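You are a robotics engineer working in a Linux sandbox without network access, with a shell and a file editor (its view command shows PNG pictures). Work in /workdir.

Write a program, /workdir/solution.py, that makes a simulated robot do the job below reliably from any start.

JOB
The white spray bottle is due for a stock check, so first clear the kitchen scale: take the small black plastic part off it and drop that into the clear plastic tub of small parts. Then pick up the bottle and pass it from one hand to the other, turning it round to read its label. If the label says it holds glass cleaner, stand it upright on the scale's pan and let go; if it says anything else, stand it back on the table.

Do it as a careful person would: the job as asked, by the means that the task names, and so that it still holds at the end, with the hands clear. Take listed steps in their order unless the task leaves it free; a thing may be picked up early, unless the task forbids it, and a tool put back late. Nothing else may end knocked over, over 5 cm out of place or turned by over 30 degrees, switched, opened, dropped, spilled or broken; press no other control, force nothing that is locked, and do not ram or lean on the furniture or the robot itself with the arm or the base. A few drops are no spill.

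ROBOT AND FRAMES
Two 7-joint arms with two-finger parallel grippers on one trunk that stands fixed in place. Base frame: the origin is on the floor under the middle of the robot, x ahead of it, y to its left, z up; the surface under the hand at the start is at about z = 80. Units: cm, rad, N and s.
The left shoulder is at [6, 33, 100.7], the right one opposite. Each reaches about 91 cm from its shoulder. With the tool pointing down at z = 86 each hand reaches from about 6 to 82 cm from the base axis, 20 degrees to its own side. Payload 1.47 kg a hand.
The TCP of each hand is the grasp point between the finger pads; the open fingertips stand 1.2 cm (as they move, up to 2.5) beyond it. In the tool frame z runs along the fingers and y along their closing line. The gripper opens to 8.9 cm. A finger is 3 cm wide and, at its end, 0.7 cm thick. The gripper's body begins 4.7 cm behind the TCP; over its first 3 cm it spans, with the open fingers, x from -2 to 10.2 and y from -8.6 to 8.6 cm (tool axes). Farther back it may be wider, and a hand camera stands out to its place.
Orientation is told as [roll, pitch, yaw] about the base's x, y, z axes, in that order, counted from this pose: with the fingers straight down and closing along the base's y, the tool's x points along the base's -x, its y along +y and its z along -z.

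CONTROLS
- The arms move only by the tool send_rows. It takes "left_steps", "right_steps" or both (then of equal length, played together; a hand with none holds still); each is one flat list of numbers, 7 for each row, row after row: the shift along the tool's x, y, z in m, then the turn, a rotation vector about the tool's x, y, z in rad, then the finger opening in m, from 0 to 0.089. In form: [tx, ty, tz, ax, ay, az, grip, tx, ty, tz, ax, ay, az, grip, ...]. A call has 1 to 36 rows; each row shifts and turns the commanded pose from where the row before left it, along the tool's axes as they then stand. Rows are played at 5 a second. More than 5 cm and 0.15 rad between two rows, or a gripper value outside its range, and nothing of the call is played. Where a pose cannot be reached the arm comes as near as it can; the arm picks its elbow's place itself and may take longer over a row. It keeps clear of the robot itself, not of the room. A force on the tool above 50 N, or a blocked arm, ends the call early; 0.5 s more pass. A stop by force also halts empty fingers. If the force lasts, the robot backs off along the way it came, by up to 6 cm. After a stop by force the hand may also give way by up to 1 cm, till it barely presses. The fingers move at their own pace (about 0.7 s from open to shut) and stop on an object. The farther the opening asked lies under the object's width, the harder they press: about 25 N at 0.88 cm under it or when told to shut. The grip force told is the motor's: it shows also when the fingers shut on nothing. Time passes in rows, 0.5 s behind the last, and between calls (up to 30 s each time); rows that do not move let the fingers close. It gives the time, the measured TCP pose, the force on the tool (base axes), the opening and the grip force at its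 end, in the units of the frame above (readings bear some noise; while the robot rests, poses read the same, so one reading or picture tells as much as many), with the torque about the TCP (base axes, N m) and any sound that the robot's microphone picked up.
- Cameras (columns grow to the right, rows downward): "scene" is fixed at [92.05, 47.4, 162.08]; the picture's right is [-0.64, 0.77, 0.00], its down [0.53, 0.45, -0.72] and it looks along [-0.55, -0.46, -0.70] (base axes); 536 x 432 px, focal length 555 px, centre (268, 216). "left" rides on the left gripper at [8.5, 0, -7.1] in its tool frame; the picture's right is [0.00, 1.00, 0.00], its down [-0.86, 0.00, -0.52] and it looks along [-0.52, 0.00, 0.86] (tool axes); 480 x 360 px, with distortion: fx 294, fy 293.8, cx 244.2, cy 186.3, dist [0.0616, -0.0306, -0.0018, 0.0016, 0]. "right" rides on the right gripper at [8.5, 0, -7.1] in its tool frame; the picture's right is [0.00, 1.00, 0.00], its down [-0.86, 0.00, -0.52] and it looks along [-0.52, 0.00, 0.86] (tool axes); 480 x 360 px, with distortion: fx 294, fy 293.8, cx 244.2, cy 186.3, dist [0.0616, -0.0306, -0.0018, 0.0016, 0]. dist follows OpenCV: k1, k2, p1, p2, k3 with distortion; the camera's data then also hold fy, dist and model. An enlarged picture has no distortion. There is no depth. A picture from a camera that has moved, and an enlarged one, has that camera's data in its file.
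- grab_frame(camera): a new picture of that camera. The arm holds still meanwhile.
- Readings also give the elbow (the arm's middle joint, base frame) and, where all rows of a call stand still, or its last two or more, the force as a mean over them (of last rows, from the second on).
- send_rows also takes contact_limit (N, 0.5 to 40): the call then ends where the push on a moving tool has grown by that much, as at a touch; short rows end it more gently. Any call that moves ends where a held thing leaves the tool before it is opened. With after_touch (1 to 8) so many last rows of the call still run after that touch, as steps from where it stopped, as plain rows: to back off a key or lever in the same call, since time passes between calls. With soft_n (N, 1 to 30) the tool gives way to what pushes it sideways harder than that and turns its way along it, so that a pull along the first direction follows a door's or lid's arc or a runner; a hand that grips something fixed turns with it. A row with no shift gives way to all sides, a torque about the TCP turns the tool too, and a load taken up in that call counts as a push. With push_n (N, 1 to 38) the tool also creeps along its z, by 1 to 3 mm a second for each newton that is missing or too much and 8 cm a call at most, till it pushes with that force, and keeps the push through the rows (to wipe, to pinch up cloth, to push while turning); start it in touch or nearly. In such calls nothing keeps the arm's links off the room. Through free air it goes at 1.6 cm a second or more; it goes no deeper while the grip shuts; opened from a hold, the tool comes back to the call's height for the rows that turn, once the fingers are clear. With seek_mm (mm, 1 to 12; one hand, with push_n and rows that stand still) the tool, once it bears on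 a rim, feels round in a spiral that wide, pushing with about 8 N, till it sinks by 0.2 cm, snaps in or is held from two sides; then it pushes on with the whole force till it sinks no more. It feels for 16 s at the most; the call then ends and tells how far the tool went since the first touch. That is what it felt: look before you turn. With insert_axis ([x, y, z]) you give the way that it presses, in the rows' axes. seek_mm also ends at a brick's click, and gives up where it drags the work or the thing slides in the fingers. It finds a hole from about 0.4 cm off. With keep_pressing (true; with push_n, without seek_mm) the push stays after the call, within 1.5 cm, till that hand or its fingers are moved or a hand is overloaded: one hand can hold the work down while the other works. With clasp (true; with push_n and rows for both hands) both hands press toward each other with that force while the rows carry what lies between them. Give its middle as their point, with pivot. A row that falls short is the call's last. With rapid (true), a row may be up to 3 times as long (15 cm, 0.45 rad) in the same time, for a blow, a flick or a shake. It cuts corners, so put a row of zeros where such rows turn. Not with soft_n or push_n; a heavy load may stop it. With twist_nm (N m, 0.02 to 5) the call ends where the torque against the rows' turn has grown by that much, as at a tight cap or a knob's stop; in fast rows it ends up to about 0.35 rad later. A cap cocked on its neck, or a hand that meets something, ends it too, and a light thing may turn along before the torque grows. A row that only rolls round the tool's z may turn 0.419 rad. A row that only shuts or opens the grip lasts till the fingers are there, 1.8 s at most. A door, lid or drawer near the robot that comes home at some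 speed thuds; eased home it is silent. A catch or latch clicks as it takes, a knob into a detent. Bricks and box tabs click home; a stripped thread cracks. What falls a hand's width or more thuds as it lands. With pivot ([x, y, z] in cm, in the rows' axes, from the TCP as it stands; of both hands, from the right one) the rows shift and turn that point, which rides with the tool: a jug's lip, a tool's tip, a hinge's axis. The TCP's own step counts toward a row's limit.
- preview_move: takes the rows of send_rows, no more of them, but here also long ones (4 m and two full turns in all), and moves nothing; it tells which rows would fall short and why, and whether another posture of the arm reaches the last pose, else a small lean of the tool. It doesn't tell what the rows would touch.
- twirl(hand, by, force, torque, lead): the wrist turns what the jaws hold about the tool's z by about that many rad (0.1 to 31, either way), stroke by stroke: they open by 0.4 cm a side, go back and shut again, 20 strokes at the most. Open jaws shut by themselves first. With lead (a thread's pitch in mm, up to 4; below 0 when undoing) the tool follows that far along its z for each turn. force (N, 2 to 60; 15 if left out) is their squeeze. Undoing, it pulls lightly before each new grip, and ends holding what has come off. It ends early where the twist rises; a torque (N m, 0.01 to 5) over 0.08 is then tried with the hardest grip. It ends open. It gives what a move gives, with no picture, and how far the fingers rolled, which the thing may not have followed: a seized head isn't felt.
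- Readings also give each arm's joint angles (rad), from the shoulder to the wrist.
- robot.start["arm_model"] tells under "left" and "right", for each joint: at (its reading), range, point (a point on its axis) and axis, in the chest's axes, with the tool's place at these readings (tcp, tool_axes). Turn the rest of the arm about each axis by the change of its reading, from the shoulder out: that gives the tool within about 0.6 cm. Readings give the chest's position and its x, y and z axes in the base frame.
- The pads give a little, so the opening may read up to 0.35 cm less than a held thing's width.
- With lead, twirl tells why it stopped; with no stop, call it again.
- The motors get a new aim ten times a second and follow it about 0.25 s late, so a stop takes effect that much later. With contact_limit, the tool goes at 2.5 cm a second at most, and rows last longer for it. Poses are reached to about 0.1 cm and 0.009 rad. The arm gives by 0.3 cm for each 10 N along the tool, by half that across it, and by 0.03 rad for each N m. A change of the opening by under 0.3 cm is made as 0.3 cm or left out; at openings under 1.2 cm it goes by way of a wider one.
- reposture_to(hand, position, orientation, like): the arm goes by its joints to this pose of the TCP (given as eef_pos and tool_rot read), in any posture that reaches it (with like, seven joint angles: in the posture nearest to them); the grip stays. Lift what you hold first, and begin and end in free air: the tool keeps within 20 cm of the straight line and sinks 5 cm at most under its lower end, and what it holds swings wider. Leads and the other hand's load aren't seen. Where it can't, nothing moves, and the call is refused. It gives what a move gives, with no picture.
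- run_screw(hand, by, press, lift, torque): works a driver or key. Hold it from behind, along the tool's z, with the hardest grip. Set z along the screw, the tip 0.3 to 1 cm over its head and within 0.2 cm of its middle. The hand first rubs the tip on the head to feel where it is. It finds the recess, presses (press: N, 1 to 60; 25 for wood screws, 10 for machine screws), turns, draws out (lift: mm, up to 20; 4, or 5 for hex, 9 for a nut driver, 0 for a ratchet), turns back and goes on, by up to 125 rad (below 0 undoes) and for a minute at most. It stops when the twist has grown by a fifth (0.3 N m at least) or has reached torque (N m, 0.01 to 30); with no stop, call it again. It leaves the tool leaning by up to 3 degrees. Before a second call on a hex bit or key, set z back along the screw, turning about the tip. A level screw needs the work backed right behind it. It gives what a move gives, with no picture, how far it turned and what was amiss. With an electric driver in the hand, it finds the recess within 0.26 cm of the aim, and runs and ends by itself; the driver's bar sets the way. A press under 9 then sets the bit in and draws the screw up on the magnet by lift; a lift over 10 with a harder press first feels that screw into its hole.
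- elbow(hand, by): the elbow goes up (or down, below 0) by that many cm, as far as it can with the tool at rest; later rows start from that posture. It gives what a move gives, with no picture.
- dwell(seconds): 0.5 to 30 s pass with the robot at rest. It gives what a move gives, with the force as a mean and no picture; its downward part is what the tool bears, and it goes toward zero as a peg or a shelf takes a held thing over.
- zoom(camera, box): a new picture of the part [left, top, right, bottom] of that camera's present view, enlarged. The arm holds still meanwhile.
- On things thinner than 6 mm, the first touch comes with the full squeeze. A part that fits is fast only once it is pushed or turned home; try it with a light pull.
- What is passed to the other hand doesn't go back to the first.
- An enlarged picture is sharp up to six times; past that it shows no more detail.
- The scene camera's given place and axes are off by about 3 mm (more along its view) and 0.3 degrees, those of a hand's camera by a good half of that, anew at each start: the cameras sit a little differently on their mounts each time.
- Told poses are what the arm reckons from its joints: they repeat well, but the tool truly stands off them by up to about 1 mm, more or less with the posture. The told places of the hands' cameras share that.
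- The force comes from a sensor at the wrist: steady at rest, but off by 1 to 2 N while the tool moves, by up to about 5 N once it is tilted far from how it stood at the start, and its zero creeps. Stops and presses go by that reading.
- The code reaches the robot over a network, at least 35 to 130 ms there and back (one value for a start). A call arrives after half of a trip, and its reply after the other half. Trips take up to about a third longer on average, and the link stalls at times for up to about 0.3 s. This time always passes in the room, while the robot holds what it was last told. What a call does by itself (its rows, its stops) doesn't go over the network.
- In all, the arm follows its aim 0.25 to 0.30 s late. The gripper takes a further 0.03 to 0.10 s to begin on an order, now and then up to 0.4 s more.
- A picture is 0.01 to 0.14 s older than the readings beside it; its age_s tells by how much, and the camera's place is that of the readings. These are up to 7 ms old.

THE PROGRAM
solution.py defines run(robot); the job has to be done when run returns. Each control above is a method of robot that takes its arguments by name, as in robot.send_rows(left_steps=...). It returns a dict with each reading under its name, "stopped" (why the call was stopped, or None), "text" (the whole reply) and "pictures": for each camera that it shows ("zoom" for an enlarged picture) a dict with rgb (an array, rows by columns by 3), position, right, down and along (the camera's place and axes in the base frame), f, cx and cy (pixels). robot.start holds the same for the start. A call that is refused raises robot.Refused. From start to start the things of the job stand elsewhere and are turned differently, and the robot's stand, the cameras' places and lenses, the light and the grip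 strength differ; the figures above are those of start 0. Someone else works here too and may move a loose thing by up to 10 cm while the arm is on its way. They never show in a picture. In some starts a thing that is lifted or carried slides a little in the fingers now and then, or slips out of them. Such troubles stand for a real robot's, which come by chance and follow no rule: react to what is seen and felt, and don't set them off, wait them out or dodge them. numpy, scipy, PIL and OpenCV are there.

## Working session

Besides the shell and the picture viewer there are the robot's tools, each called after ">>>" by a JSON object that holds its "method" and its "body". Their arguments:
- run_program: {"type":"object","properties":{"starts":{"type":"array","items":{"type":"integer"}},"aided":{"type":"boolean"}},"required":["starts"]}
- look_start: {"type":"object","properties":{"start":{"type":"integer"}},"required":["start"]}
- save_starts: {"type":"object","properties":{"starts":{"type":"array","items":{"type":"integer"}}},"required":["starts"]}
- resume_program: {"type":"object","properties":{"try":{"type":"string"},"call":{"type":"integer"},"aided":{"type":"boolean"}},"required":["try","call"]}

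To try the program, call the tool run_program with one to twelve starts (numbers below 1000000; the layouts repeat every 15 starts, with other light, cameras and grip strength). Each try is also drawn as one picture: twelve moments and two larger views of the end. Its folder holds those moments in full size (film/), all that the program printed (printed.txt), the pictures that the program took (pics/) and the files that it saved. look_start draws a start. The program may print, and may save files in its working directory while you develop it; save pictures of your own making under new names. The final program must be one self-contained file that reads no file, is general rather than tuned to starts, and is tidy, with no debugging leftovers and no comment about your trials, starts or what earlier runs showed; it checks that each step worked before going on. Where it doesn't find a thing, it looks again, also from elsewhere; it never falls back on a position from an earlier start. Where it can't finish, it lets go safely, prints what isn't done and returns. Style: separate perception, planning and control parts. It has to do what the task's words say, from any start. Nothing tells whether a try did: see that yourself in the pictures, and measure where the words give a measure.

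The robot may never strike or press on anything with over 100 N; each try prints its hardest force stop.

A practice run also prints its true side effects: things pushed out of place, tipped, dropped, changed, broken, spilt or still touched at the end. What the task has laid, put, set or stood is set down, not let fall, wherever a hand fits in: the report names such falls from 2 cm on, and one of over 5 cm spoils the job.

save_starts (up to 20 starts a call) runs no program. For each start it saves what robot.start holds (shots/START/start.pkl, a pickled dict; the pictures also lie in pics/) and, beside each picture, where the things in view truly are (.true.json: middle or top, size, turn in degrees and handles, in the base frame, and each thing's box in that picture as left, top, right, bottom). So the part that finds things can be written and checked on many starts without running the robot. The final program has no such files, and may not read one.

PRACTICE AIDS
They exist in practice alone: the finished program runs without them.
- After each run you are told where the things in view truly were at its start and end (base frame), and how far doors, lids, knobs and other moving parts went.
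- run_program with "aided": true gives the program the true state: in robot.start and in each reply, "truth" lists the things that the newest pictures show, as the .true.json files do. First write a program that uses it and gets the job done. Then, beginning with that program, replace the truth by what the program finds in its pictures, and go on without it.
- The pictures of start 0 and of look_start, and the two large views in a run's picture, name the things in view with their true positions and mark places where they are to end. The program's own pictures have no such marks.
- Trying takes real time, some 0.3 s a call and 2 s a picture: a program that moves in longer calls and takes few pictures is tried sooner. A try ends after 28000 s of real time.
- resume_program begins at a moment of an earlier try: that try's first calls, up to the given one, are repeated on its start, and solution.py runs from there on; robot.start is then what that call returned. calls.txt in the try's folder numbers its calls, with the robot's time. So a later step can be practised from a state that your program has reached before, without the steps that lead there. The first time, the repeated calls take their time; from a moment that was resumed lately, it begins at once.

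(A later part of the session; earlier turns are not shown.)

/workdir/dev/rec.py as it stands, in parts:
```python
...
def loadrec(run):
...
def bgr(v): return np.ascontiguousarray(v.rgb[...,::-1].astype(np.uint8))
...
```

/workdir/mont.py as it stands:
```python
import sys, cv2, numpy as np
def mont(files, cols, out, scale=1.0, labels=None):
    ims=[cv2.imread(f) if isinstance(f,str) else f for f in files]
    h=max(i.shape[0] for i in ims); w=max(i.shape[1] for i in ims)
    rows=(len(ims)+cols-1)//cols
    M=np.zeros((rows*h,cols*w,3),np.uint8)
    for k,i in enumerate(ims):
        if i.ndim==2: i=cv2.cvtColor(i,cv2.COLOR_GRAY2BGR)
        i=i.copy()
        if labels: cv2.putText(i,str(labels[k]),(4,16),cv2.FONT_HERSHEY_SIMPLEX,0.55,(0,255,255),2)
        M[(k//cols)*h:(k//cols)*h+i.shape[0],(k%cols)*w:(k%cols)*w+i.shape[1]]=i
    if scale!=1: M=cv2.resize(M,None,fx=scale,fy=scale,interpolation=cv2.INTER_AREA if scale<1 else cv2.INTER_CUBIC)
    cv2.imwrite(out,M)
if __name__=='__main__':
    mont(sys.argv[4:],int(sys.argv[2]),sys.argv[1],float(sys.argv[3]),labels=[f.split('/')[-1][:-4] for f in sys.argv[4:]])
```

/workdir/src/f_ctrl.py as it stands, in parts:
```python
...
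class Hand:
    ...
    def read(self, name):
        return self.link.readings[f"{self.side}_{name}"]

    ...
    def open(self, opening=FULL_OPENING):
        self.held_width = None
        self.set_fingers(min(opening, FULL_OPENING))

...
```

>>> {"method": "run_program", "body": {"starts": [76,77,78,79,80,81], "aided": true}}

```text
start 76: the program ran to its end; ended at 61 s after 40 calls; force stops 0; side effects: none; picture: runs/025_start76/film.png
truly, at the start (base frame, cm): swivel housing middle [53.0, -5.0, 82.9], turned 84.0 degrees; plastic tub middle [74.2, 7.3, 82.4], turned -137.0 degrees; spray bottle middle [41.6, 10.3, 93.5], turned -57.0 degrees; kitchen scale pan top [49.8, -10.0, 81.8], turned -90.0 degrees; spray bottle trigger middle [39.6, 13.4, 102.5], turned to -0.0 degrees (shut 0.0, open 20.0); kitchen scale tare button middle [39.4, -15.5, 81.9], slid to -0.0 (shut 0.0, open 0.2); kitchen scale middle [48.0, -10.0, 80.9], turned -90.0 degrees; lamp driver board middle [62.5, -6.0, 80.9], turned -71.0 degrees; radio board middle [63.5, -16.5, 80.9], turned -114.0 degrees; slotted terminal screw middle [62.7, -27.4, 82.8], turned to 0.0 degrees (shut 0.0, open 340.0); cross-head terminal screw middle [62.3, -30.6, 82.8], turned to 0.0 degrees (shut 0.0, open 340.0); terminal block middle [62.5, -29.0, 81.3], turned -97.0 degrees; rechargeable battery middle [60.8, 27.6, 82.8], turned -15.0 degrees; rechargeable battery middle [61.0, 29.8, 82.8], turned -38.0 degrees; rechargeable battery middle [61.1, 31.9, 82.8], turned -61.0 degrees
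truly, at the end (base frame, cm): swivel housing middle [75.8, 8.0, 81.5], turned -75.0 degrees; plastic tub middle [74.2, 7.3, 82.4], turned -137.0 degrees; spray bottle middle [41.6, 10.3, 93.5], turned -57.0 degrees; kitchen scale pan top [49.8, -10.0, 81.8], turned -90.0 degrees; small screw middle [72.0, 6.0, 80.6], turned 140.0 degrees; small screw middle [72.9, 5.2, 80.6], turned -174.0 degrees; small screw middle [72.1, 7.0, 80.6], turned 153.0 degrees; hinge cap middle [74.7, 4.8, 80.9], turned -145.0 degrees; coil spring middle [74.6, 6.3, 80.8], turned 179.0 degrees; indicator lens middle [72.8, 7.9, 80.6], turned -140.0 degrees; small screw middle [73.9, 7.6, 80.6], turned -135.0 degrees; small nut middle [71.3, 10.3, 80.1], turned -80.0 degrees; lamp driver board middle [62.5, -6.0, 80.9], turned -71.0 degrees; wire offcut middle [83.2, 5.3, 80.0], turned -90.0 degrees; precision screwdriver middle [84.4, 0.8, 80.5], turned -134.0 degrees; repair form pad middle [62.9, 17.6, 80.3], turned -97.0 degrees
truly, parts that move: spray bottle trigger turns from 0 (shut) to 20 (open) degrees: -0 at the start, -0 to -0 on the way, -0 at the end; kitchen scale tare button slides from 0 (shut) to 2 (open) mm: -0 at the start, -0 to -0 on the way, -0 at the end; slotted terminal screw turns from 0 (shut) to 340 (open) degrees: 0 at the start, 0 to 0 on the way, 0 at the end; cross-head terminal screw turns from 0 (shut) to 340 (open) degrees: 0 at the start, 0 to 0 on the way, 0 at the end; pouch zip slides from 0 (shut) to 110 (open) mm: 0 at the start, 0 to 0 on the way, 0 at the end; bit case lid turns from 0 (shut) to 150 (open) degrees: -0 at the start, -0 to -0 on the way, -0 at the end; bit case latch turns from 0 (shut) to 75 (open) degrees: 0 at the start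, 0 to 0 on the way, 0 at the end
drop at 0.85 [70.2  4.6 89.9]
Setback: it slipped out of the right hand.

start 77: the program ran to its end; ended at 54 s after 40 calls; force stops 0; side effects: screw tipped; picture: runs/025_start77/film.png
truly, at the start (base frame, cm): swivel housing middle [49.0, -20.9, 82.9], turned -60.0 degrees; plastic tub middle [74.2, 2.3, 82.4], turned -137.0 degrees; spray bottle middle [37.8, 7.9, 93.5], turned -22.0 degrees; kitchen scale pan top [49.8, -15.0, 81.8], turned -90.0 degrees; spray bottle trigger middle [34.4, 9.2, 102.5], turned to -0.0 degrees (shut 0.0, open 20.0); kitchen scale tare button middle [39.4, -20.5, 81.9], slid to -0.0 (shut 0.0, open 0.2); kitchen scale middle [48.0, -15.0, 80.9], turned -90.0 degrees; rechargeable battery middle [60.8, 22.6, 82.8], turned -15.0 degrees; repair form pad middle [62.9, 12.6, 80.3], turned -97.0 degrees; rechargeable battery middle [61.0, 24.8, 82.8], turned -38.0 degrees; rechargeable battery middle [61.1, 26.9, 82.8], turned -61.0 degrees; rechargeable battery middle [61.3, 29.1, 82.8], turned -84.0 degrees; lamp driver board middle [62.5, -11.0, 80.9], turned -71.0 degrees; battery rack middle [61.2, 28.0, 80.8], turned -94.0 degrees; rechargeable battery middle [61.4, 31.2, 82.8], turned -107.0 degrees; radio board middle [63.5, -21.5, 80.9], turned -114.0 degrees
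truly, at the end (base frame, cm): swivel housing middle [75.7, 4.0, 81.6], turned 42.0 degrees; plastic tub middle [74.3, 2.6, 82.4], turned -136.0 degrees; spray bottle middle [37.8, 7.9, 93.5], turned -22.0 degrees; kitchen scale pan top [49.8, -15.0, 81.8], turned -90.0 degrees; small screw middle [72.0, 1.2, 80.6], turned 141.0 degrees; small screw middle [72.1, 2.2, 80.6], turned 155.0 degrees; small screw middle [73.0, 0.4, 80.6], turned -172.0 degrees; indicator lens middle [72.8, 3.2, 80.6], turned -138.0 degrees; hinge cap middle [74.8, 0.1, 80.9], turned -144.0 degrees; small screw middle [73.8, 2.3, 80.6], turned -152.0 degrees; coil spring middle [74.6, 1.5, 80.8], turned -178.0 degrees; small nut middle [71.3, 5.3, 80.1], turned -80.0 degrees; lamp driver board middle [62.5, -11.0, 80.9], turned -71.0 degrees; repair form pad middle [62.9, 12.6, 80.3], turned -97.0 degrees; sooted glass fuse middle [69.6, -15.8, 80.3], turned -55.0 degrees; precision screwdriver middle [84.4, -4.2, 80.5], turned -134.0 degrees
truly, parts that move: spray bottle trigger turns from 0 (shut) to 20 (open) degrees: -0 at the start, -0 to -0 on the way, -0 at the end; kitchen scale tare button slides from 0 (shut) to 2 (open) mm: -0 at the start, -0 to -0 on the way, -0 at the end; slotted terminal screw turns from 0 (shut) to 340 (open) degrees: 0 at the start, 0 to 0 on the way, 0 at the end; cross-head terminal screw turns from 0 (shut) to 340 (open) degrees: 0 at the start, 0 to 0 on the way, 0 at the end; pouch zip slides from 0 (shut) to 110 (open) mm: 0 at the start, 0 to 0 on the way, 0 at the end; bit case lid turns from 0 (shut) to 150 (open) degrees: -0 at the start, -0 to -0 on the way, -0 at the end; bit case latch turns from 0 (shut) to 75 (open) degrees: 0 at the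 start, 0 to 0 on the way, 0 at the end
drop at 0.79 [67.  -1.8 89.9]
Setback: it slipped out of the right hand.

start 78: the program ran to its end; ended at 66 s after 47 calls; force stops 0; side effects: none; picture: runs/025_start78/film.png
truly, at the start (base frame, cm): swivel housing middle [39.7, -13.6, 82.9], turned -111.0 degrees; plastic tub middle [69.2, 7.3, 82.4], turned -137.0 degrees; spray bottle middle [43.8, 9.1, 93.5], turned 67.0 degrees; kitchen scale pan top [44.8, -10.0, 81.8], turned -90.0 degrees; spray bottle trigger middle [42.4, 5.7, 102.5], turned to -0.0 degrees (shut 0.0, open 20.0); kitchen scale tare button middle [34.4, -15.5, 81.9], slid to -0.0 (shut 0.0, open 0.2); kitchen scale middle [43.0, -10.0, 80.9], turned -90.0 degrees; slotted terminal screw middle [57.7, -27.4, 82.8], turned to 0.0 degrees (shut 0.0, open 340.0); cross-head terminal screw middle [57.3, -30.6, 82.8], turned to 0.0 degrees (shut 0.0, open 340.0); radio board middle [58.5, -16.5, 80.9], turned -114.0 degrees; terminal block middle [57.5, -29.0, 81.3], turned -97.0 degrees; lamp driver board middle [57.5, -6.0, 80.9], turned -71.0 degrees; rechargeable battery middle [55.8, 27.6, 82.8], turned -15.0 degrees; rechargeable battery middle [56.0, 29.8, 82.8], turned -38.0 degrees; repair form pad middle [57.9, 17.6, 80.3], turned -97.0 degrees; rechargeable battery middle [56.1, 31.9, 82.8], turned -61.0 degrees
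truly, at the end (base frame, cm): swivel housing middle [70.4, 7.9, 81.5], turned 126.0 degrees; plastic tub middle [69.2, 7.3, 82.4], turned -137.0 degrees; spray bottle middle [43.8, 9.1, 93.5], turned 67.0 degrees; kitchen scale pan top [44.8, -10.0, 81.8], turned -90.0 degrees; small screw middle [66.9, 6.0, 80.6], turned 140.0 degrees; small screw middle [67.0, 7.0, 80.6], turned 153.0 degrees; small screw middle [67.9, 5.2, 80.6], turned -174.0 degrees; indicator lens middle [67.8, 8.0, 80.6], turned -139.0 degrees; hinge cap middle [69.7, 4.8, 80.9], turned -145.0 degrees; small screw middle [68.3, 7.6, 80.6], turned -145.0 degrees; coil spring middle [69.6, 6.1, 80.8], turned 175.0 degrees; small nut middle [66.3, 10.3, 80.1], turned -80.0 degrees; lamp driver board middle [57.5, -6.0, 80.9], turned -71.0 degrees; wire offcut middle [78.2, 5.3, 80.0], turned -90.0 degrees; repair form pad middle [57.9, 17.6, 80.3], turned -97.0 degrees; sooted glass fuse middle [64.6, -10.8, 80.3], turned -55.0 degrees
truly, parts that move: spray bottle trigger turns from 0 (shut) to 20 (open) degrees: -0 at the start, -0 to -0 on the way, -0 at the end; kitchen scale tare button slides from 0 (shut) to 2 (open) mm: -0 at the start, -0 to -0 on the way, -0 at the end; slotted terminal screw turns from 0 (shut) to 340 (open) degrees: 0 at the start, 0 to 0 on the way, 0 at the end; cross-head terminal screw turns from 0 (shut) to 340 (open) degrees: 0 at the start, 0 to 0 on the way, 0 at the end; pouch zip slides from 0 (shut) to 110 (open) mm: 0 at the start, 0 to 0 on the way, 0 at the end; bit case lid turns from 0 (shut) to 150 (open) degrees: -0 at the start, -0 to -0 on the way, -0 at the end; bit case latch turns from 0 (shut) to 75 (open) degrees: 0 at the start, 0 to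 0 on the way, 0 at the end
The black part is not between the fingers; looking again.
drop at 0.88 [64.2  4.8 90. ]
Setback: it slipped out of the right hand.

start 79: the program ran to its end; ended at 68 s after 49 calls; force stops 0; side effects: circuit board tipped; offcut tipped; parts tub was pushed out of place; stray nut was pushed out of place; probe awl was pushed out of place; straightener was pushed out of place; picture: runs/025_start79/film.png
truly, at the start (base frame, cm): swivel housing middle [52.8, -20.2, 82.9], turned 141.0 degrees; plastic tub middle [74.2, 2.3, 82.4], turned -137.0 degrees; spray bottle middle [47.6, 6.8, 93.5], turned -112.0 degrees; kitchen scale pan top [49.8, -15.0, 81.8], turned -90.0 degrees; spray bottle trigger middle [48.9, 10.2, 102.5], turned to -0.0 degrees (shut 0.0, open 20.0); kitchen scale tare button middle [39.4, -20.5, 81.9], slid to -0.0 (shut 0.0, open 0.2); kitchen scale middle [48.0, -15.0, 80.9], turned -90.0 degrees; rechargeable battery middle [60.8, 22.6, 82.8], turned -15.0 degrees; repair form pad middle [62.9, 12.6, 80.3], turned -97.0 degrees; rechargeable battery middle [61.0, 24.8, 82.8], turned -38.0 degrees; rechargeable battery middle [61.1, 26.9, 82.8], turned -61.0 degrees; rechargeable battery middle [61.3, 29.1, 82.8], turned -84.0 degrees; battery rack middle [61.2, 28.0, 80.8], turned -94.0 degrees; rechargeable battery middle [61.4, 31.2, 82.8], turned -107.0 degrees; lamp driver board middle [62.5, -11.0, 80.9], turned -71.0 degrees
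truly, at the end (base frame, cm): swivel housing middle [60.3, -12.0, 81.8], turned 99.0 degrees; plastic tub middle [70.7, 23.5, 82.4], turned -130.0 degrees; spray bottle middle [47.6, 6.8, 93.5], turned -112.0 degrees; kitchen scale pan top [49.8, -15.0, 81.8], turned -90.0 degrees; hair straightener middle [70.1, 11.3, 83.3], turned -110.0 degrees; heater wire middle [73.0, 10.5, 82.4]; heater wire middle [73.0, 10.9, 82.4]; loom wire middle [77.9, 16.1, 85.0]; wire sleeve middle [75.7, 19.6, 86.7], turned to 1.2 degrees (shut -20.0, open 20.0); loom wire middle [78.0, 16.3, 85.1]; loom wire middle [78.3, 16.6, 85.1]; loom wire middle [78.4, 16.8, 85.2]; circuit board middle [77.0, 13.7, 81.7], turned -130.0 degrees; repair form pad middle [62.9, 12.6, 80.3], turned -97.0 degrees; hinge cap middle [71.5, 21.0, 80.9], turned -144.0 degrees; small screw middle [69.8, 20.9, 80.6], turned -167.0 degrees
truly, parts that move: spray bottle trigger turns from 0 (shut) to 20 (open) degrees: -0 at the start, -0 to -0 on the way, -0 at the end; kitchen scale tare button slides from 0 (shut) to 2 (open) mm: -0 at the start, -0 to -0 on the way, -0 at the end; slotted terminal screw turns from 0 (shut) to 340 (open) degrees: 0 at the start, 0 to 0 on the way, 0 at the end; cross-head terminal screw turns from 0 (shut) to 340 (open) degrees: 0 at the start, 0 to 0 on the way, 0 at the end; bit case lid turns from 0 (shut) to 150 (open) degrees: -0 at the start, -0 to -0 on the way, -0 at the end; pouch zip slides from 0 (shut) to 110 (open) mm: 0 at the start, 0 to 0 on the way, 0 at the end; tool pouch lid turns from 0 (shut) to 160 (open) degrees: -0 at the start, -0 to -0 on the way, -0 at the end; wire sleeve turns from -20 (shut) to 20 (open) degrees: -2.4 at the start,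 -3 to 1.2 on the way, 1.2 at the end
drop at 0.46 [62.2 -8.6 89.5]
Setback: it slipped out of the right hand.
The black part is not between the fingers; looking again.
Stopping: the right hand has no clear way to the tub. Not done: put the black part into the tub; pass the bottle over and read its label; stand the bottle down.

start 80: the program ran to its end; ended at 59 s after 40 calls; force stops 0; side effects: none; picture: runs/025_start80/film.png
truly, at the start (base frame, cm): swivel housing middle [52.4, -14.2, 82.9], turned -62.0 degrees; plastic tub middle [79.2, 2.3, 82.4], turned -137.0 degrees; spray bottle middle [45.8, 19.4, 93.5], turned -91.0 degrees; kitchen scale pan top [54.8, -15.0, 81.8], turned -90.0 degrees; spray bottle trigger middle [45.9, 23.1, 102.5], turned to -0.0 degrees (shut 0.0, open 20.0); kitchen scale tare button middle [44.4, -20.5, 81.9], slid to -0.0 (shut 0.0, open 0.2); kitchen scale middle [53.0, -15.0, 80.9], turned -90.0 degrees; rechargeable battery middle [65.8, 22.6, 82.8], turned -15.0 degrees; rechargeable battery middle [66.0, 24.8, 82.8], turned -38.0 degrees; lamp driver board middle [67.5, -11.0, 80.9], turned -71.0 degrees; rechargeable battery middle [66.1, 26.9, 82.8], turned -61.0 degrees; repair form pad middle [67.9, 12.6, 80.3], turned -97.0 degrees; rechargeable battery middle [66.3, 29.1, 82.8], turned -84.0 degrees; radio board middle [68.5, -21.5, 80.9], turned -114.0 degrees; battery rack middle [66.2, 28.0, 80.8], turned -94.0 degrees; rechargeable battery middle [66.4, 31.2, 82.8], turned -107.0 degrees
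truly, at the end (base frame, cm): swivel housing middle [80.0, 3.7, 81.4], turned -172.0 degrees; plastic tub middle [79.2, 2.3, 82.4], turned -137.0 degrees; spray bottle middle [45.8, 19.4, 93.5], turned -91.0 degrees; kitchen scale pan top [54.8, -15.0, 81.8], turned -90.0 degrees; small screw middle [76.9, 1.0, 80.6], turned 140.0 degrees; small screw middle [77.0, 2.0, 80.6], turned 153.0 degrees; small screw middle [77.9, 0.2, 80.6], turned -174.0 degrees; indicator lens middle [77.8, 2.9, 80.6], turned -140.0 degrees; coil spring middle [79.6, 1.3, 80.8], turned 179.0 degrees; hinge cap middle [79.7, -0.2, 80.9], turned -145.0 degrees; small screw middle [78.9, 2.6, 80.6], turned -135.0 degrees; small nut middle [76.3, 5.3, 80.1], turned -80.0 degrees; wire offcut middle [88.2, 0.3, 80.0], turned -90.0 degrees; lamp driver board middle [67.5, -11.0, 80.9], turned -71.0 degrees; repair form pad middle [67.9, 12.6, 80.3], turned -97.0 degrees; precision screwdriver middle [89.4, -4.2, 80.5], turned -134.0 degrees
truly, parts that move: spray bottle trigger turns from 0 (shut) to 20 (open) degrees: -0 at the start, -0 to -0 on the way, -0 at the end; kitchen scale tare button slides from 0 (shut) to 2 (open) mm: -0 at the start, -0 to -0 on the way, -0 at the end; slotted terminal screw turns from 0 (shut) to 340 (open) degrees: 0 at the start, 0 to 0 on the way, 0 at the end; cross-head terminal screw turns from 0 (shut) to 340 (open) degrees: 0 at the start, 0 to 0 on the way, 0 at the end; pouch zip slides from 0 (shut) to 110 (open) mm: 0 at the start, 0 to 0 on the way, 0 at the end; bit case lid turns from 0 (shut) to 150 (open) degrees: -0 at the start, -0 to -0 on the way, -0 at the end; bit case latch turns from 0 (shut) to 75 (open) degrees: 0 at the start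, 0 to 0 on the way, 0 at the end
drop at 0.52 [67.6 -4.6 89.6]
Setback: it slipped out of the right hand.

start 81: the program ran to its end; ended at 73 s after 49 calls; force stops 0; side effects: none; picture: runs/025_start81/film.png
truly, at the start (base frame, cm): swivel housing middle [43.5, -22.0, 82.9], turned -80.0 degrees; plastic tub middle [74.2, 2.3, 82.4], turned -137.0 degrees; spray bottle middle [42.6, 32.6, 93.5], turned 87.0 degrees; kitchen scale pan top [49.8, -15.0, 81.8], turned -90.0 degrees; spray bottle trigger middle [42.4, 29.0, 102.5], turned to -0.0 degrees (shut 0.0, open 20.0); kitchen scale tare button middle [39.4, -20.5, 81.9], slid to -0.0 (shut 0.0, open 0.2); cross-head terminal screw middle [62.3, -35.6, 82.8], turned to 0.0 degrees (shut 0.0, open 340.0); slotted terminal screw middle [62.7, -32.4, 82.8], turned to 0.0 degrees (shut 0.0, open 340.0); kitchen scale middle [48.0, -15.0, 80.9], turned -90.0 degrees; terminal block middle [62.5, -34.0, 81.3], turned -97.0 degrees; cleaning brush middle [61.5, -48.0, 81.7], turned -78.0 degrees; radio board middle [63.5, -21.5, 80.9], turned -114.0 degrees; lid middle [71.0, -45.0, 84.7], turned -120.0 degrees; stripped cable end middle [73.1, -30.7, 82.0], turned -70.0 degrees; flux jar middle [71.0, -45.0, 82.5], turned -120.0 degrees; lamp driver board middle [62.5, -11.0, 80.9], turned -71.0 degrees
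truly, at the end (base frame, cm): swivel housing middle [75.7, 3.3, 81.5], turned -64.0 degrees; plastic tub middle [74.2, 2.3, 82.4], turned -137.0 degrees; spray bottle middle [42.6, 32.6, 93.5], turned 87.0 degrees; kitchen scale pan top [49.8, -15.0, 81.8], turned -90.0 degrees; small screw middle [71.9, 1.0, 80.6], turned 140.0 degrees; small screw middle [72.0, 2.0, 80.6], turned 153.0 degrees; small screw middle [72.9, 0.2, 80.6], turned -174.0 degrees; indicator lens middle [72.8, 3.0, 80.6], turned -140.0 degrees; hinge cap middle [74.7, -0.1, 80.9], turned -145.0 degrees; coil spring middle [74.6, 1.3, 80.8], turned 179.0 degrees; small screw middle [73.9, 2.6, 80.6], turned -135.0 degrees; small nut middle [71.3, 5.4, 80.1], turned -80.0 degrees; lamp driver board middle [62.5, -11.0, 80.9], turned -71.0 degrees; repair form pad middle [62.9, 12.6, 80.3], turned -97.0 degrees; sooted glass fuse middle [69.6, -15.8, 80.3], turned -55.0 degrees; precision screwdriver middle [84.4, -4.1, 80.5], turned -134.0 degrees
truly, parts that move: spray bottle trigger turns from 0 (shut) to 20 (open) degrees: -0 at the start, -0 to -0 on the way, -0 at the end; kitchen scale tare button slides from 0 (shut) to 2 (open) mm: -0 at the start, -0 to -0 on the way, -0 at the end; cross-head terminal screw turns from 0 (shut) to 340 (open) degrees: 0 at the start, 0 to 0 on the way, 0 at the end; slotted terminal screw turns from 0 (shut) to 340 (open) degrees: 0 at the start, 0 to 0 on the way, 0 at the end; pouch zip slides from 0 (shut) to 110 (open) mm: 0 at the start, 0 to 0 on the way, 0 at the end; bit case lid turns from 0 (shut) to 150 (open) degrees: -0 at the start, -0 to -0 on the way, -0 at the end; tool pouch lid turns from 0 (shut) to 160 (open) degrees: -0 at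 the start, -0 to -0 on the way, -0 at the end; bit case latch turns from 0 (shut) to 75 (open) degrees: 0 at the start, 0 to 0 on the way, 0 at the end
The black part is not between the fingers; looking again.
drop at 0.46 [60.3 -8.2 89.6]
Setback: it slipped out of the right hand.
```

```bash
cd /workdir && sed 's/q \[[^]]*\]//' runs/025_start79/log.txt | cut -c1-190 | sed -n 22,90p
```

```text
15 send r t 24.4 [59.79, -11.49, 89.29]  F [0.1, -0.1, 0.2] w 2.68 
16 send r t 25.6 [62.17, -8.55, 89.53]  F [0.0, -0.2, 0.2] w 3.36 
PRINT drop at 0.46 [62.2 -8.6 89.5]
17 send r t 27.4 [68.37, -0.71, 90.01]  F [-0.3, 0.0, 0.3] w 0.0 
PRINT Setback: it slipped out of the right hand.
18 send r t 28.4 [68.34, -0.73, 90.92]  F [0.0, -0.2, 0.1] w 0.0 
19 send r t 29.9 [68.34, -0.72, 90.93]  F [0.0, -0.2, 0.1] w 4.56 
20 send r t 31.2 [65.21, -2.32, 96.39]  F [-0.1, -0.2, 0.1] w 4.56 
21 grab_frame right view 6 swivel [60.3, -12.0, 81.8] 99.0 78 spray  [47.6, 6.8, 93.5] -112.0 0
   find_scale None (0.3s)
   find_part_on_scale None (0.0s)
   find_fallen_part [84.77 -7.76 80.85] (0.2s)
22 send r t 32.9 [65.2, -2.32, 96.41]  F [0.0, -0.3, 0.1] w 4.56 
23 send r t 35.0 [80.7, -9.09, 90.42]  F [0.2, -0.1, 0.2] w 4.56 
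24 grab_frame right view 7 swivel [60.3, -12.0, 81.8] 99.0 78 spray  [47.6, 6.8, 93.5] -112.0 0
   find_fallen_part [89.42 -9.36 80.85] (0.1s)
25 send r t 37.0 [83.35, -8.98, 89.48]  F [0.6, 0.1, 0.6] w 4.56 
26 grab_frame right view 8 swivel [60.3, -12.0, 81.8] 99.0 78 spray  [47.6, 6.8, 93.5] -112.0 0
   find_fallen_part [89.27 -9.21 80.85] (0.1s)
27 send r t 38.5 [86.36, -9.15, 85.49]  F [0.1, -0.4, 0.4] w 4.56 
28 send r t 40.3 [87.63, -9.21, 84.3]  F [0.4, -0.5, 0.3] w 4.56 stopped in row 4 (right hand): the force on the tool changed by as much as was asked; the commanded pose now lies on the row'
PRINT The black part is not between the fingers; looking again.
29 send r t 41.9 [83.09, -8.89, 89.4]  F [0.4, -0.2, 0.5] w 4.56 
30 send r t 43.8 [83.41, -10.98, 89.47]  F [0.2, -0.4, -0.2] w 4.56 
31 grab_frame right view 9 swivel [60.3, -12.0, 81.8] 99.0 78 spray  [47.6, 6.8, 93.5] -112.0 0
   find_fallen_part [89.62 -9.71 80.85] (0.1s)
32 send r t 45.4 [86.86, -10.49, 85.65]  F [0.4, -0.2, 0.3] w 4.56 
33 send r t 47.3 [88.73, -9.97, 83.38]  F [0.0, -0.4, 0.8] w 4.56 
34 grab_frame right view 10 swivel [60.3, -12.0, 81.8] 99.0 78 spray  [47.6, 6.8, 93.5] -112.0 0
   part_is_at True (0.0s)
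35 send r t 48.8 [88.78, -9.96, 83.47]  F [0.5, -0.9, 2.0] w 1.88 
36 send r t 50.4 [84.15, -11.17, 88.78]  F [0.2, 0.0, -2.1] w 1.92 
37 grab_frame scene view 11 swivel [60.3, -12.0, 81.8] 99.0 78 spray  [47.6, 6.8, 93.5] -112.0 0
38 grab_frame left view 12 swivel [60.3, -12.0, 81.8] 99.0 78 spray  [47.6, 6.8, 93.5] -112.0 0
   find_standing_bottle [47.34  6.2  80.  ] yaw 67.5 tilt 0.0 (1.7s)
39 send r t 55.3 [68.41, -0.74, 89.8]  F [0.2, 0.1, -2.2] w 1.88 
40 grab_frame right view 13 swivel [60.3, -12.0, 81.8] 99.0 78 spray  [47.6, 6.8, 93.5] -112.0 0
   find_tub [71.42  6.96 84.7 ] (0.1s)
41 send r t 57.2 [65.86, 3.6, 89.93]  F [0.4, -0.4, -1.5] w 1.88 
42 grab_frame right view 14 swivel [60.3, -12.0, 81.8] 99.0 78 spray  [47.6, 6.8, 93.5] -112.0 0
   find_tub None (0.1s)
43 grab_frame scene view 15 swivel [60.3, -12.0, 81.8] 99.0 78 spray  [47.6, 6.8, 93.5] -112.0 0
44 grab_frame left view 16 swivel [60.3, -12.0, 81.8] 99.0 78 spray  [47.6, 6.8, 93.5] -112.0 0
   find_tub [72.   14.17 84.7 ] (1.4s)
45 send r t 61.1 [70.52, 9.88, 89.91]  F [0.2, -0.3, -2.1] w 1.92 
46 grab_frame right view 17 swivel [60.3, -12.0, 81.8] 99.0 78 spray  [47.6, 6.8, 93.5] -112.0 0
   find_tub [71.13 23.29 84.7 ] (0.1s)
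PRINT Stopping: the right hand has no clear way to the tub. Not done: put the black part into the tub; pass the bottle over and read its label; stand the bottle down.
47 send r t 65.1 [70.46, 9.94, 85.82]  F [0.9, -0.3, 0.6] w 1.92 stopped in row 6 (right hand): the force on the tool changed by as much as was asked; the commanded pose now lies on the row'
48 send r t 66.3 [70.48, 9.92, 85.82]  F [0.1, -0.2, -0.2] w 2.68 
49 send r t 67.8 [70.46, 9.88, 93.93]  F [0.2, -0.4, -0.3] w 2.68 
```

View /workdir/runs/025_start79/film.png

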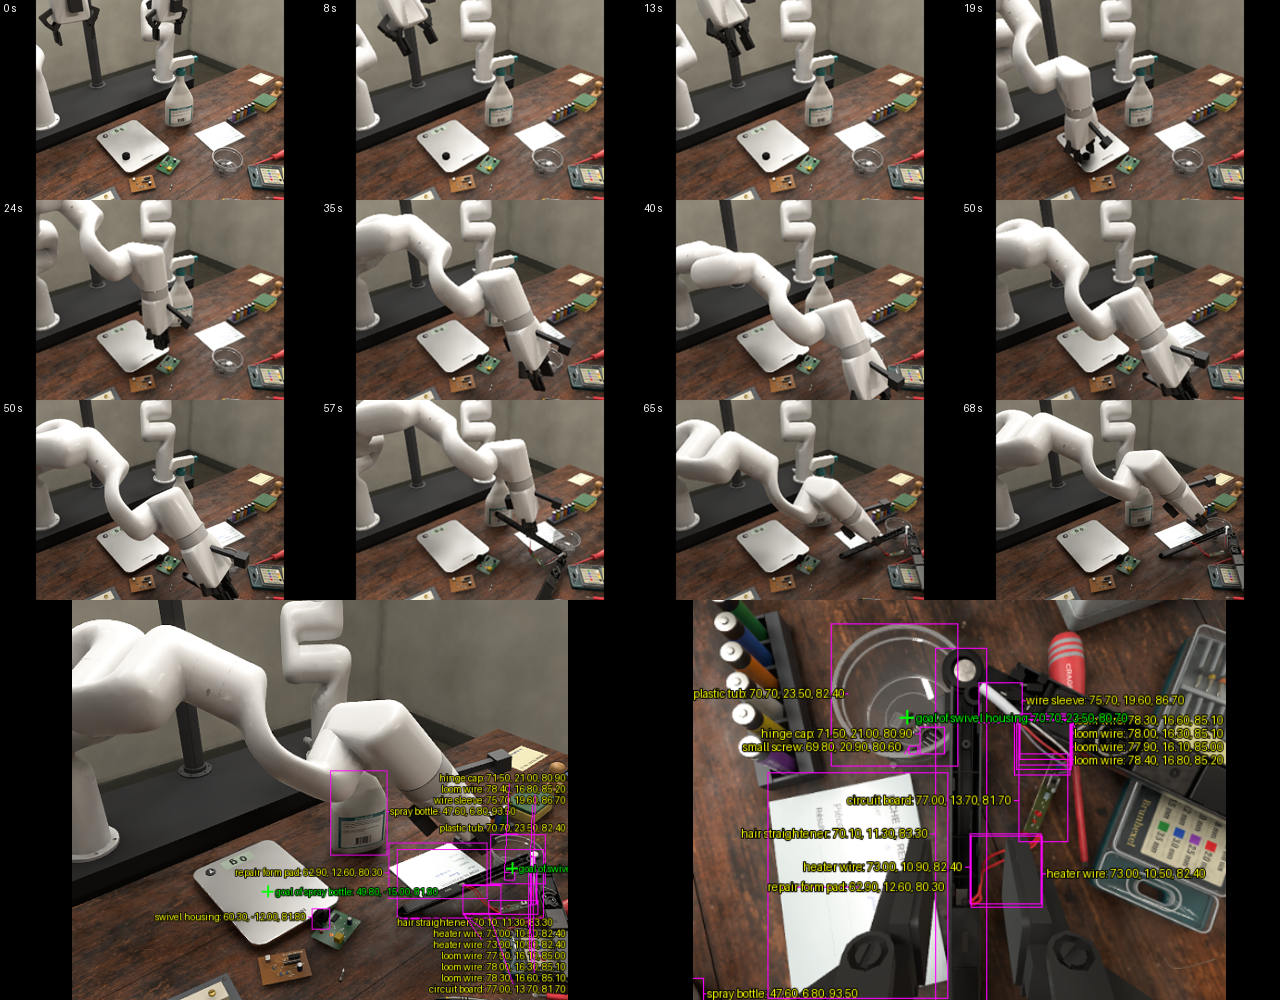

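```bash
cd /workdir && grep -i -E "setback|slip|lost|fell" runs/0{0[0-9],1[0-9],20}_*/printed.txt | cut -c1-160 | head -50; ls runs | wc -l; grep -h -o "stopped in[^;]*" runs/*/log.txt | sed 's/row [0-9]*//' | sort | uniq -c | sort -rn | head
```

```text
runs/010_start0/printed.txt:Trying again: it slipped out of the left hand.
runs/013_start63/printed.txt:Trying again: it slipped out of the right hand.
runs/016_start11/printed.txt:Trying again: the left hand did not get through: it fell short.
runs/016_start11/printed.txt:Stopping: the left hand did not get through: it fell short. Not done: pass the bottle over and read its label; stand the bottle dow
runs/016_start17/printed.txt:Trying again: it slipped out of the left hand.
runs/017_start0/printed.txt:Setback: practice drop.
runs/017_start0/printed.txt:Setback: the bottle slid too far in the fingers.
runs/017_start1/printed.txt:Setback: practice drop.
runs/017_start9/printed.txt:Setback: practice drop.
78
    103 stopped in  (right hand): the force on the tool changed by as much as was asked
     73 stopped in  (left hand): the force on the tool changed by as much as was asked
      2 stopped in  (left hand): the held thing left the tool
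      1 stopped in  (right hand): the held thing left the tool
```

```bash
cd /workdir && cat > dev/v79.py <<'E'
exec(open('dev/rec.py').read())
V,R=loadrec('025_start79')
ims=[cv2.resize(bgr(V[i]),(480,360)) for i in (1,3,6,7,8,10)]
cv2.imwrite('view/a.png',np.vstack([np.hstack(ims[:3]),np.hstack(ims[3:])]))
E
python dev/v79.py
```

```text
(no output)
```

View /workdir/view/a.png

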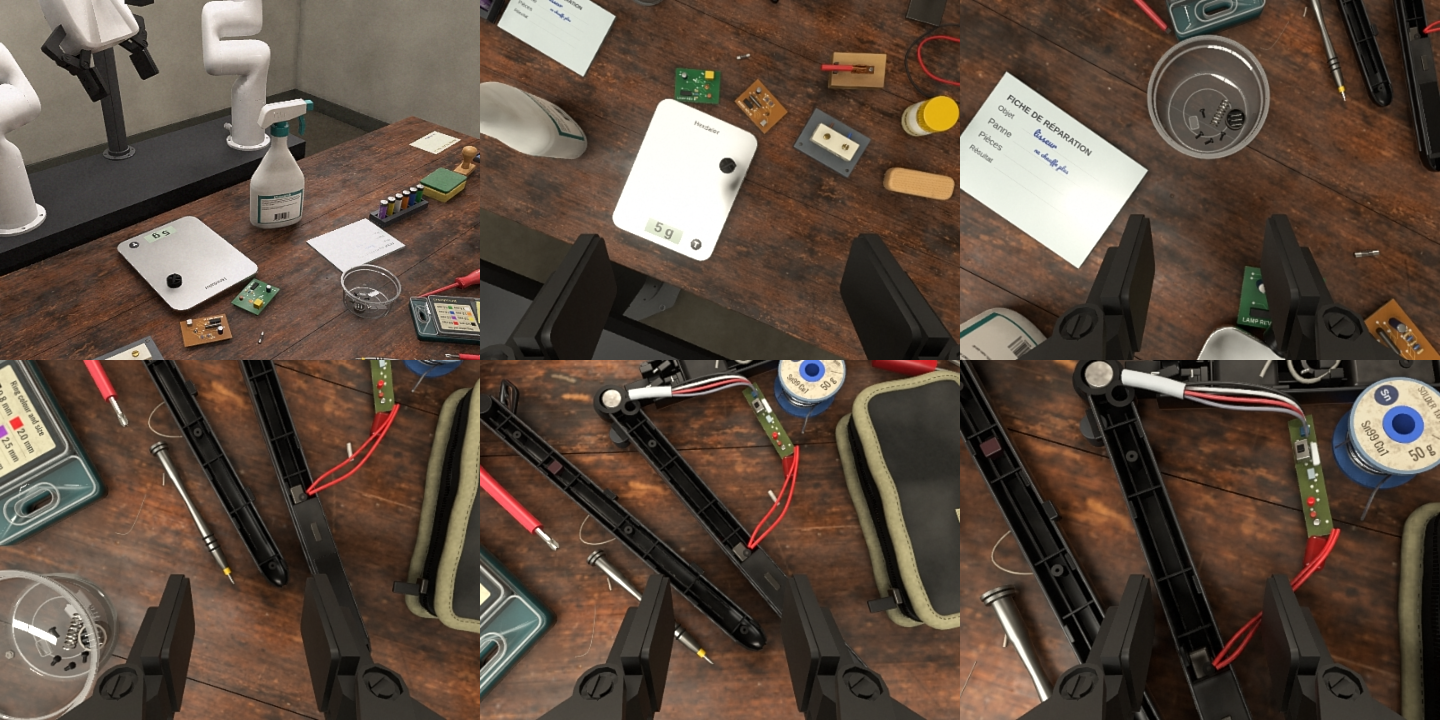

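```bash
cd /workdir && sed 's/q \[[^]]*\]//; s/spray.*//' runs/013_start63/log.txt | grep -B8 -A14 "slipped" | cut -c1-170; for r in 025_start76 025_start77 025_start78 025_start80 025_start81; do echo == $r; sed 's/q \[[^]]*\]//; s/spray.*//' runs/$r/log.txt | grep -A16 "slipped" | cut -c1-130; done
```

```text
   find_scale [ 42.8 -10.1  81.8] yaw 0.0 tilt 0.0 (0.7s)
   find_part_on_scale [ 47.4  -11.    82.45] (0.1s)
23 send r t 30.8 [46.94, -11.24, 87.55]  F [-0.1, -0.1, -0.1] w 5.48 
24 send r t 32.6 [46.96, -11.23, 84.55]  F [0.0, -0.1, -0.2] w 5.48 
25 grab_frame right view 9 swivel [47.4, -10.8, 82.9] -93.0 0 
   part_is_at True (0.0s)
26 send r t 34.1 [47.0, -11.24, 84.68]  F [0.3, -0.2, 2.7] w 2.32 
27 send r t 35.3 [46.92, -11.24, 88.8]  F [0.2, -0.2, 0.0] w 0.0 stopped in row 3 (right hand): the held thing left the tool; the commanded pose is now the measured one
PRINT Trying again: it slipped out of the right hand.
28 send r t 36.3 [46.92, -11.26, 90.9]  F [0.2, 0.0, -0.2] w 0.0 
29 send r t 37.7 [46.92, -11.26, 90.88]  F [0.1, 0.2, -0.2] w 5.52 
30 send r t 39.5 [43.75, -12.93, 96.56]  F [0.8, 0.8, -0.1] w 5.52 
31 grab_frame right view 10 swivel [49.0, -10.1, 83.0] -20.0 92 
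   find_scale [ 43.  -10.1  81.8] yaw -0.4 tilt 0.0 (0.8s)
   find_part_on_scale [ 48.9  -10.2   82.45] (0.1s)
32 send r t 41.1 [43.76, -12.92, 96.53]  F [1.0, 0.8, -0.1] w 5.52 
33 send r t 42.9 [48.53, -10.34, 92.56]  F [0.1, 0.0, 0.2] w 5.52 
34 grab_frame right view 11 swivel [49.0, -10.1, 83.0] -20.0 92 
   find_scale [ 42.9 -10.1  81.8] yaw 0.0 tilt 0.0 (1.5s)
   find_part_on_scale [48.75 -9.95 82.45] (0.2s)
35 send r t 45.0 [48.27, -10.18, 87.57]  F [0.1, 0.0, 0.3] w 5.52 
36 send r t 46.9 [48.32, -10.2, 84.52]  F [0.2, -0.2, 0.1] w 5.52 
37 grab_frame right view 12 swivel [49.0, -10.1, 83.0] -20.0 92 
== 025_start76
PRINT Setback: it slipped out of the right hand.
19 send r t 31.9 [70.23, 4.52, 90.88]  F [0.6, -0.1, -0.9] w 0.0 
20 send r t 33.3 [70.27, 4.52, 90.88]  F [0.6, -0.3, -0.9] w 4.6 
21 send r t 34.6 [67.21, 2.69, 96.49]  F [0.6, 0.0, -1.1] w 4.6 
22 grab_frame right view 6 swivel [65.8, 3.8, 81.1] 4.0 0 
   find_scale None (0.4s)
   find_part_on_scale None (0.0s)
   find_fallen_part [66.24  3.57 80.85] (0.2s)
23 send r t 36.3 [67.23, 2.72, 96.53]  F [0.7, -0.2, -0.9] w 4.6 
24 send r t 39.4 [66.36, 3.11, 90.95]  F [-0.3, 0.3, -0.3] w 4.6 
25 grab_frame right view 7 swivel [65.8, 3.8, 81.1] 4.0 0 
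   find_scale None (0.4s)
   find_part_on_scale None (0.0s)
   find_fallen_part [66.09  4.02 80.85] (0.1s)
26 send r t 41.5 [66.21, 3.53, 85.87]  F [0.0, 0.2, 0.0] w 4.6 
27 send r t 43.3 [66.24, 3.55, 83.02]  F [0.0, 0.1, 0.2] w 4.6 
28 grab_frame right view 8 swivel [65.8, 3.8, 81.1] 4.0 0 
== 025_start77
PRINT Setback: it slipped out of the right hand.
19 send r t 30.0 [68.28, -0.43, 91.0]  F [-0.3, 0.3, 0.0] w 0.0 
20 send r t 31.4 [68.32, -0.48, 90.99]  F [-0.1, 0.3, -0.1] w 4.55 
21 send r t 32.9 [65.06, -2.12, 96.49]  F [-0.4, 0.5, 0.2] w 4.55 
22 grab_frame right view 6 swivel [68.4, -2.8, 81.2] 22.0 92 
   find_scale None (0.4s)
   find_part_on_scale None (0.0s)
   find_fallen_part [68.31 -2.18 80.85] (0.2s)
23 send r t 34.5 [65.09, -2.13, 96.49]  F [0.0, 0.6, 0.3] w 4.55 
24 send r t 35.8 [66.01, -3.34, 90.97]  F [-0.5, 0.7, 0.2] w 4.55 
25 grab_frame right view 7 swivel [68.4, -2.8, 81.2] 22.0 92 
   find_scale None (0.4s)
   find_part_on_scale None (0.0s)
   find_fallen_part [68.31 -2.28 80.85] (0.1s)
26 send r t 37.9 [67.32, -2.78, 86.05]  F [-0.2, 0.5, 0.3] w 4.55 
27 send r t 39.7 [68.16, -2.28, 83.28]  F [0.0, 0.3, 0.3] w 4.55 
28 grab_frame right view 8 swivel [68.4, -2.8, 81.2] 22.0 92 
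== 025_start78
PRINT Setback: it slipped out of the right hand.
26 send r t 39.1 [63.69, 4.09, 90.98]  F [0.7, -0.6, 0.1] w 0.0 
27 send r t 40.5 [63.7, 4.1, 90.95]  F [0.6, -0.5, 0.1] w 4.6 
28 send r t 41.8 [60.66, 2.15, 96.4]  F [1.0, -1.1, 0.0] w 4.6 
29 grab_frame right view 9 swivel [57.6, -0.2, 81.1] -167.0 0 
   find_scale None (0.4s)
   find_part_on_scale None (0.0s)
   find_fallen_part [57.64 -0.31 80.85] (0.2s)
30 send r t 43.7 [60.7, 2.12, 96.44]  F [0.9, -0.9, 0.3] w 4.6 
31 send r t 46.2 [57.57, -2.85, 90.96]  F [0.4, -0.5, 0.5] w 4.6 
32 grab_frame right view 10 swivel [57.6, -0.2, 81.1] -167.0 0 
   find_scale None (0.6s)
   find_part_on_scale None (0.1s)
   find_fallen_part [57.49 -0.31 80.85] (0.1s)
33 send r t 48.4 [57.35, -1.37, 86.13]  F [0.0, -0.4, -0.1] w 4.6 
34 send r t 50.3 [57.6, -0.49, 83.32]  F [0.2, -0.8, -0.2] w 4.6 
35 grab_frame right view 11 swivel [57.6, -0.2, 81.1] -167.0 0 
== 025_start80
PRINT Setback: it slipped out of the right hand.
19 send r t 31.0 [75.31, 0.53, 90.93]  F [0.6, -0.6, 0.4] w 0.0 
20 send r t 32.4 [75.31, 0.53, 90.9]  F [0.4, -0.6, 0.5] w 4.6 
21 send r t 33.6 [72.08, -1.16, 96.51]  F [0.7, -0.5, 0.2] w 4.6 
22 grab_frame right view 6 swivel [68.7, -3.3, 81.2] -110.0 92 
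   find_scale None (0.4s)
   find_part_on_scale None (0.0s)
   find_fallen_part [68.9  -3.71 80.85] (0.2s)
23 send r t 35.2 [72.1, -1.15, 96.52]  F [0.7, -0.5, 0.3] w 4.6 
24 send r t 37.9 [68.8, -4.19, 90.97]  F [-0.4, -0.1, -0.4] w 4.6 
25 grab_frame right view 7 swivel [68.7, -3.3, 81.2] -110.0 92 
   find_scale None (0.4s)
   find_part_on_scale None (0.0s)
   find_fallen_part [68.85 -3.71 80.85] (0.1s)
26 send r t 39.8 [68.73, -4.19, 85.9]  F [-0.3, -0.1, -0.2] w 4.6 
27 send r t 41.5 [68.77, -4.2, 82.98]  F [0.0, -0.1, 0.2] w 4.6 
28 grab_frame right view 8 swivel [68.7, -3.3, 81.2] -110.0 92 
== 025_start81
PRINT Setback: it slipped out of the right hand.
28 send r t 48.3 [68.25, -0.49, 90.9]  F [-0.6, 0.3, 0.3] w 0.0 
29 send r t 49.7 [68.24, -0.45, 90.93]  F [-0.7, 0.4, 0.2] w 4.55 
30 send r t 51.0 [65.0, -2.11, 96.46]  F [0.0, 0.9, 0.2] w 4.55 
31 grab_frame right view 9 swivel [74.9, -11.2, 81.1] -72.0 0 
   find_scale None (0.4s)
   find_part_on_scale None (0.0s)
   find_fallen_part [ 74.69 -10.95  80.85] (0.2s)
32 send r t 52.7 [65.02, -2.14, 96.51]  F [-0.4, 0.6, 0.5] w 4.55 
33 send r t 54.8 [72.33, -11.75, 91.02]  F [-0.3, 0.4, 0.8] w 4.55 
34 grab_frame right view 10 swivel [74.9, -11.2, 81.1] -72.0 0 
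   find_fallen_part [ 74.74 -11.1   80.85] (0.1s)
35 send r t 56.4 [73.72, -11.4, 86.15]  F [-0.6, -0.1, 0.9] w 4.55 
36 send r t 58.3 [74.61, -11.12, 83.31]  F [-0.4, 0.2, -0.1] w 4.55 
37 grab_frame right view 11 swivel [74.9, -11.2, 81.1] -72.0 0 
   part_is_at True (0.0s)
38 send r t 59.9 [74.59, -11.12, 83.31]  F [-0.2, 0.2, 0.4] w 2.29 
```

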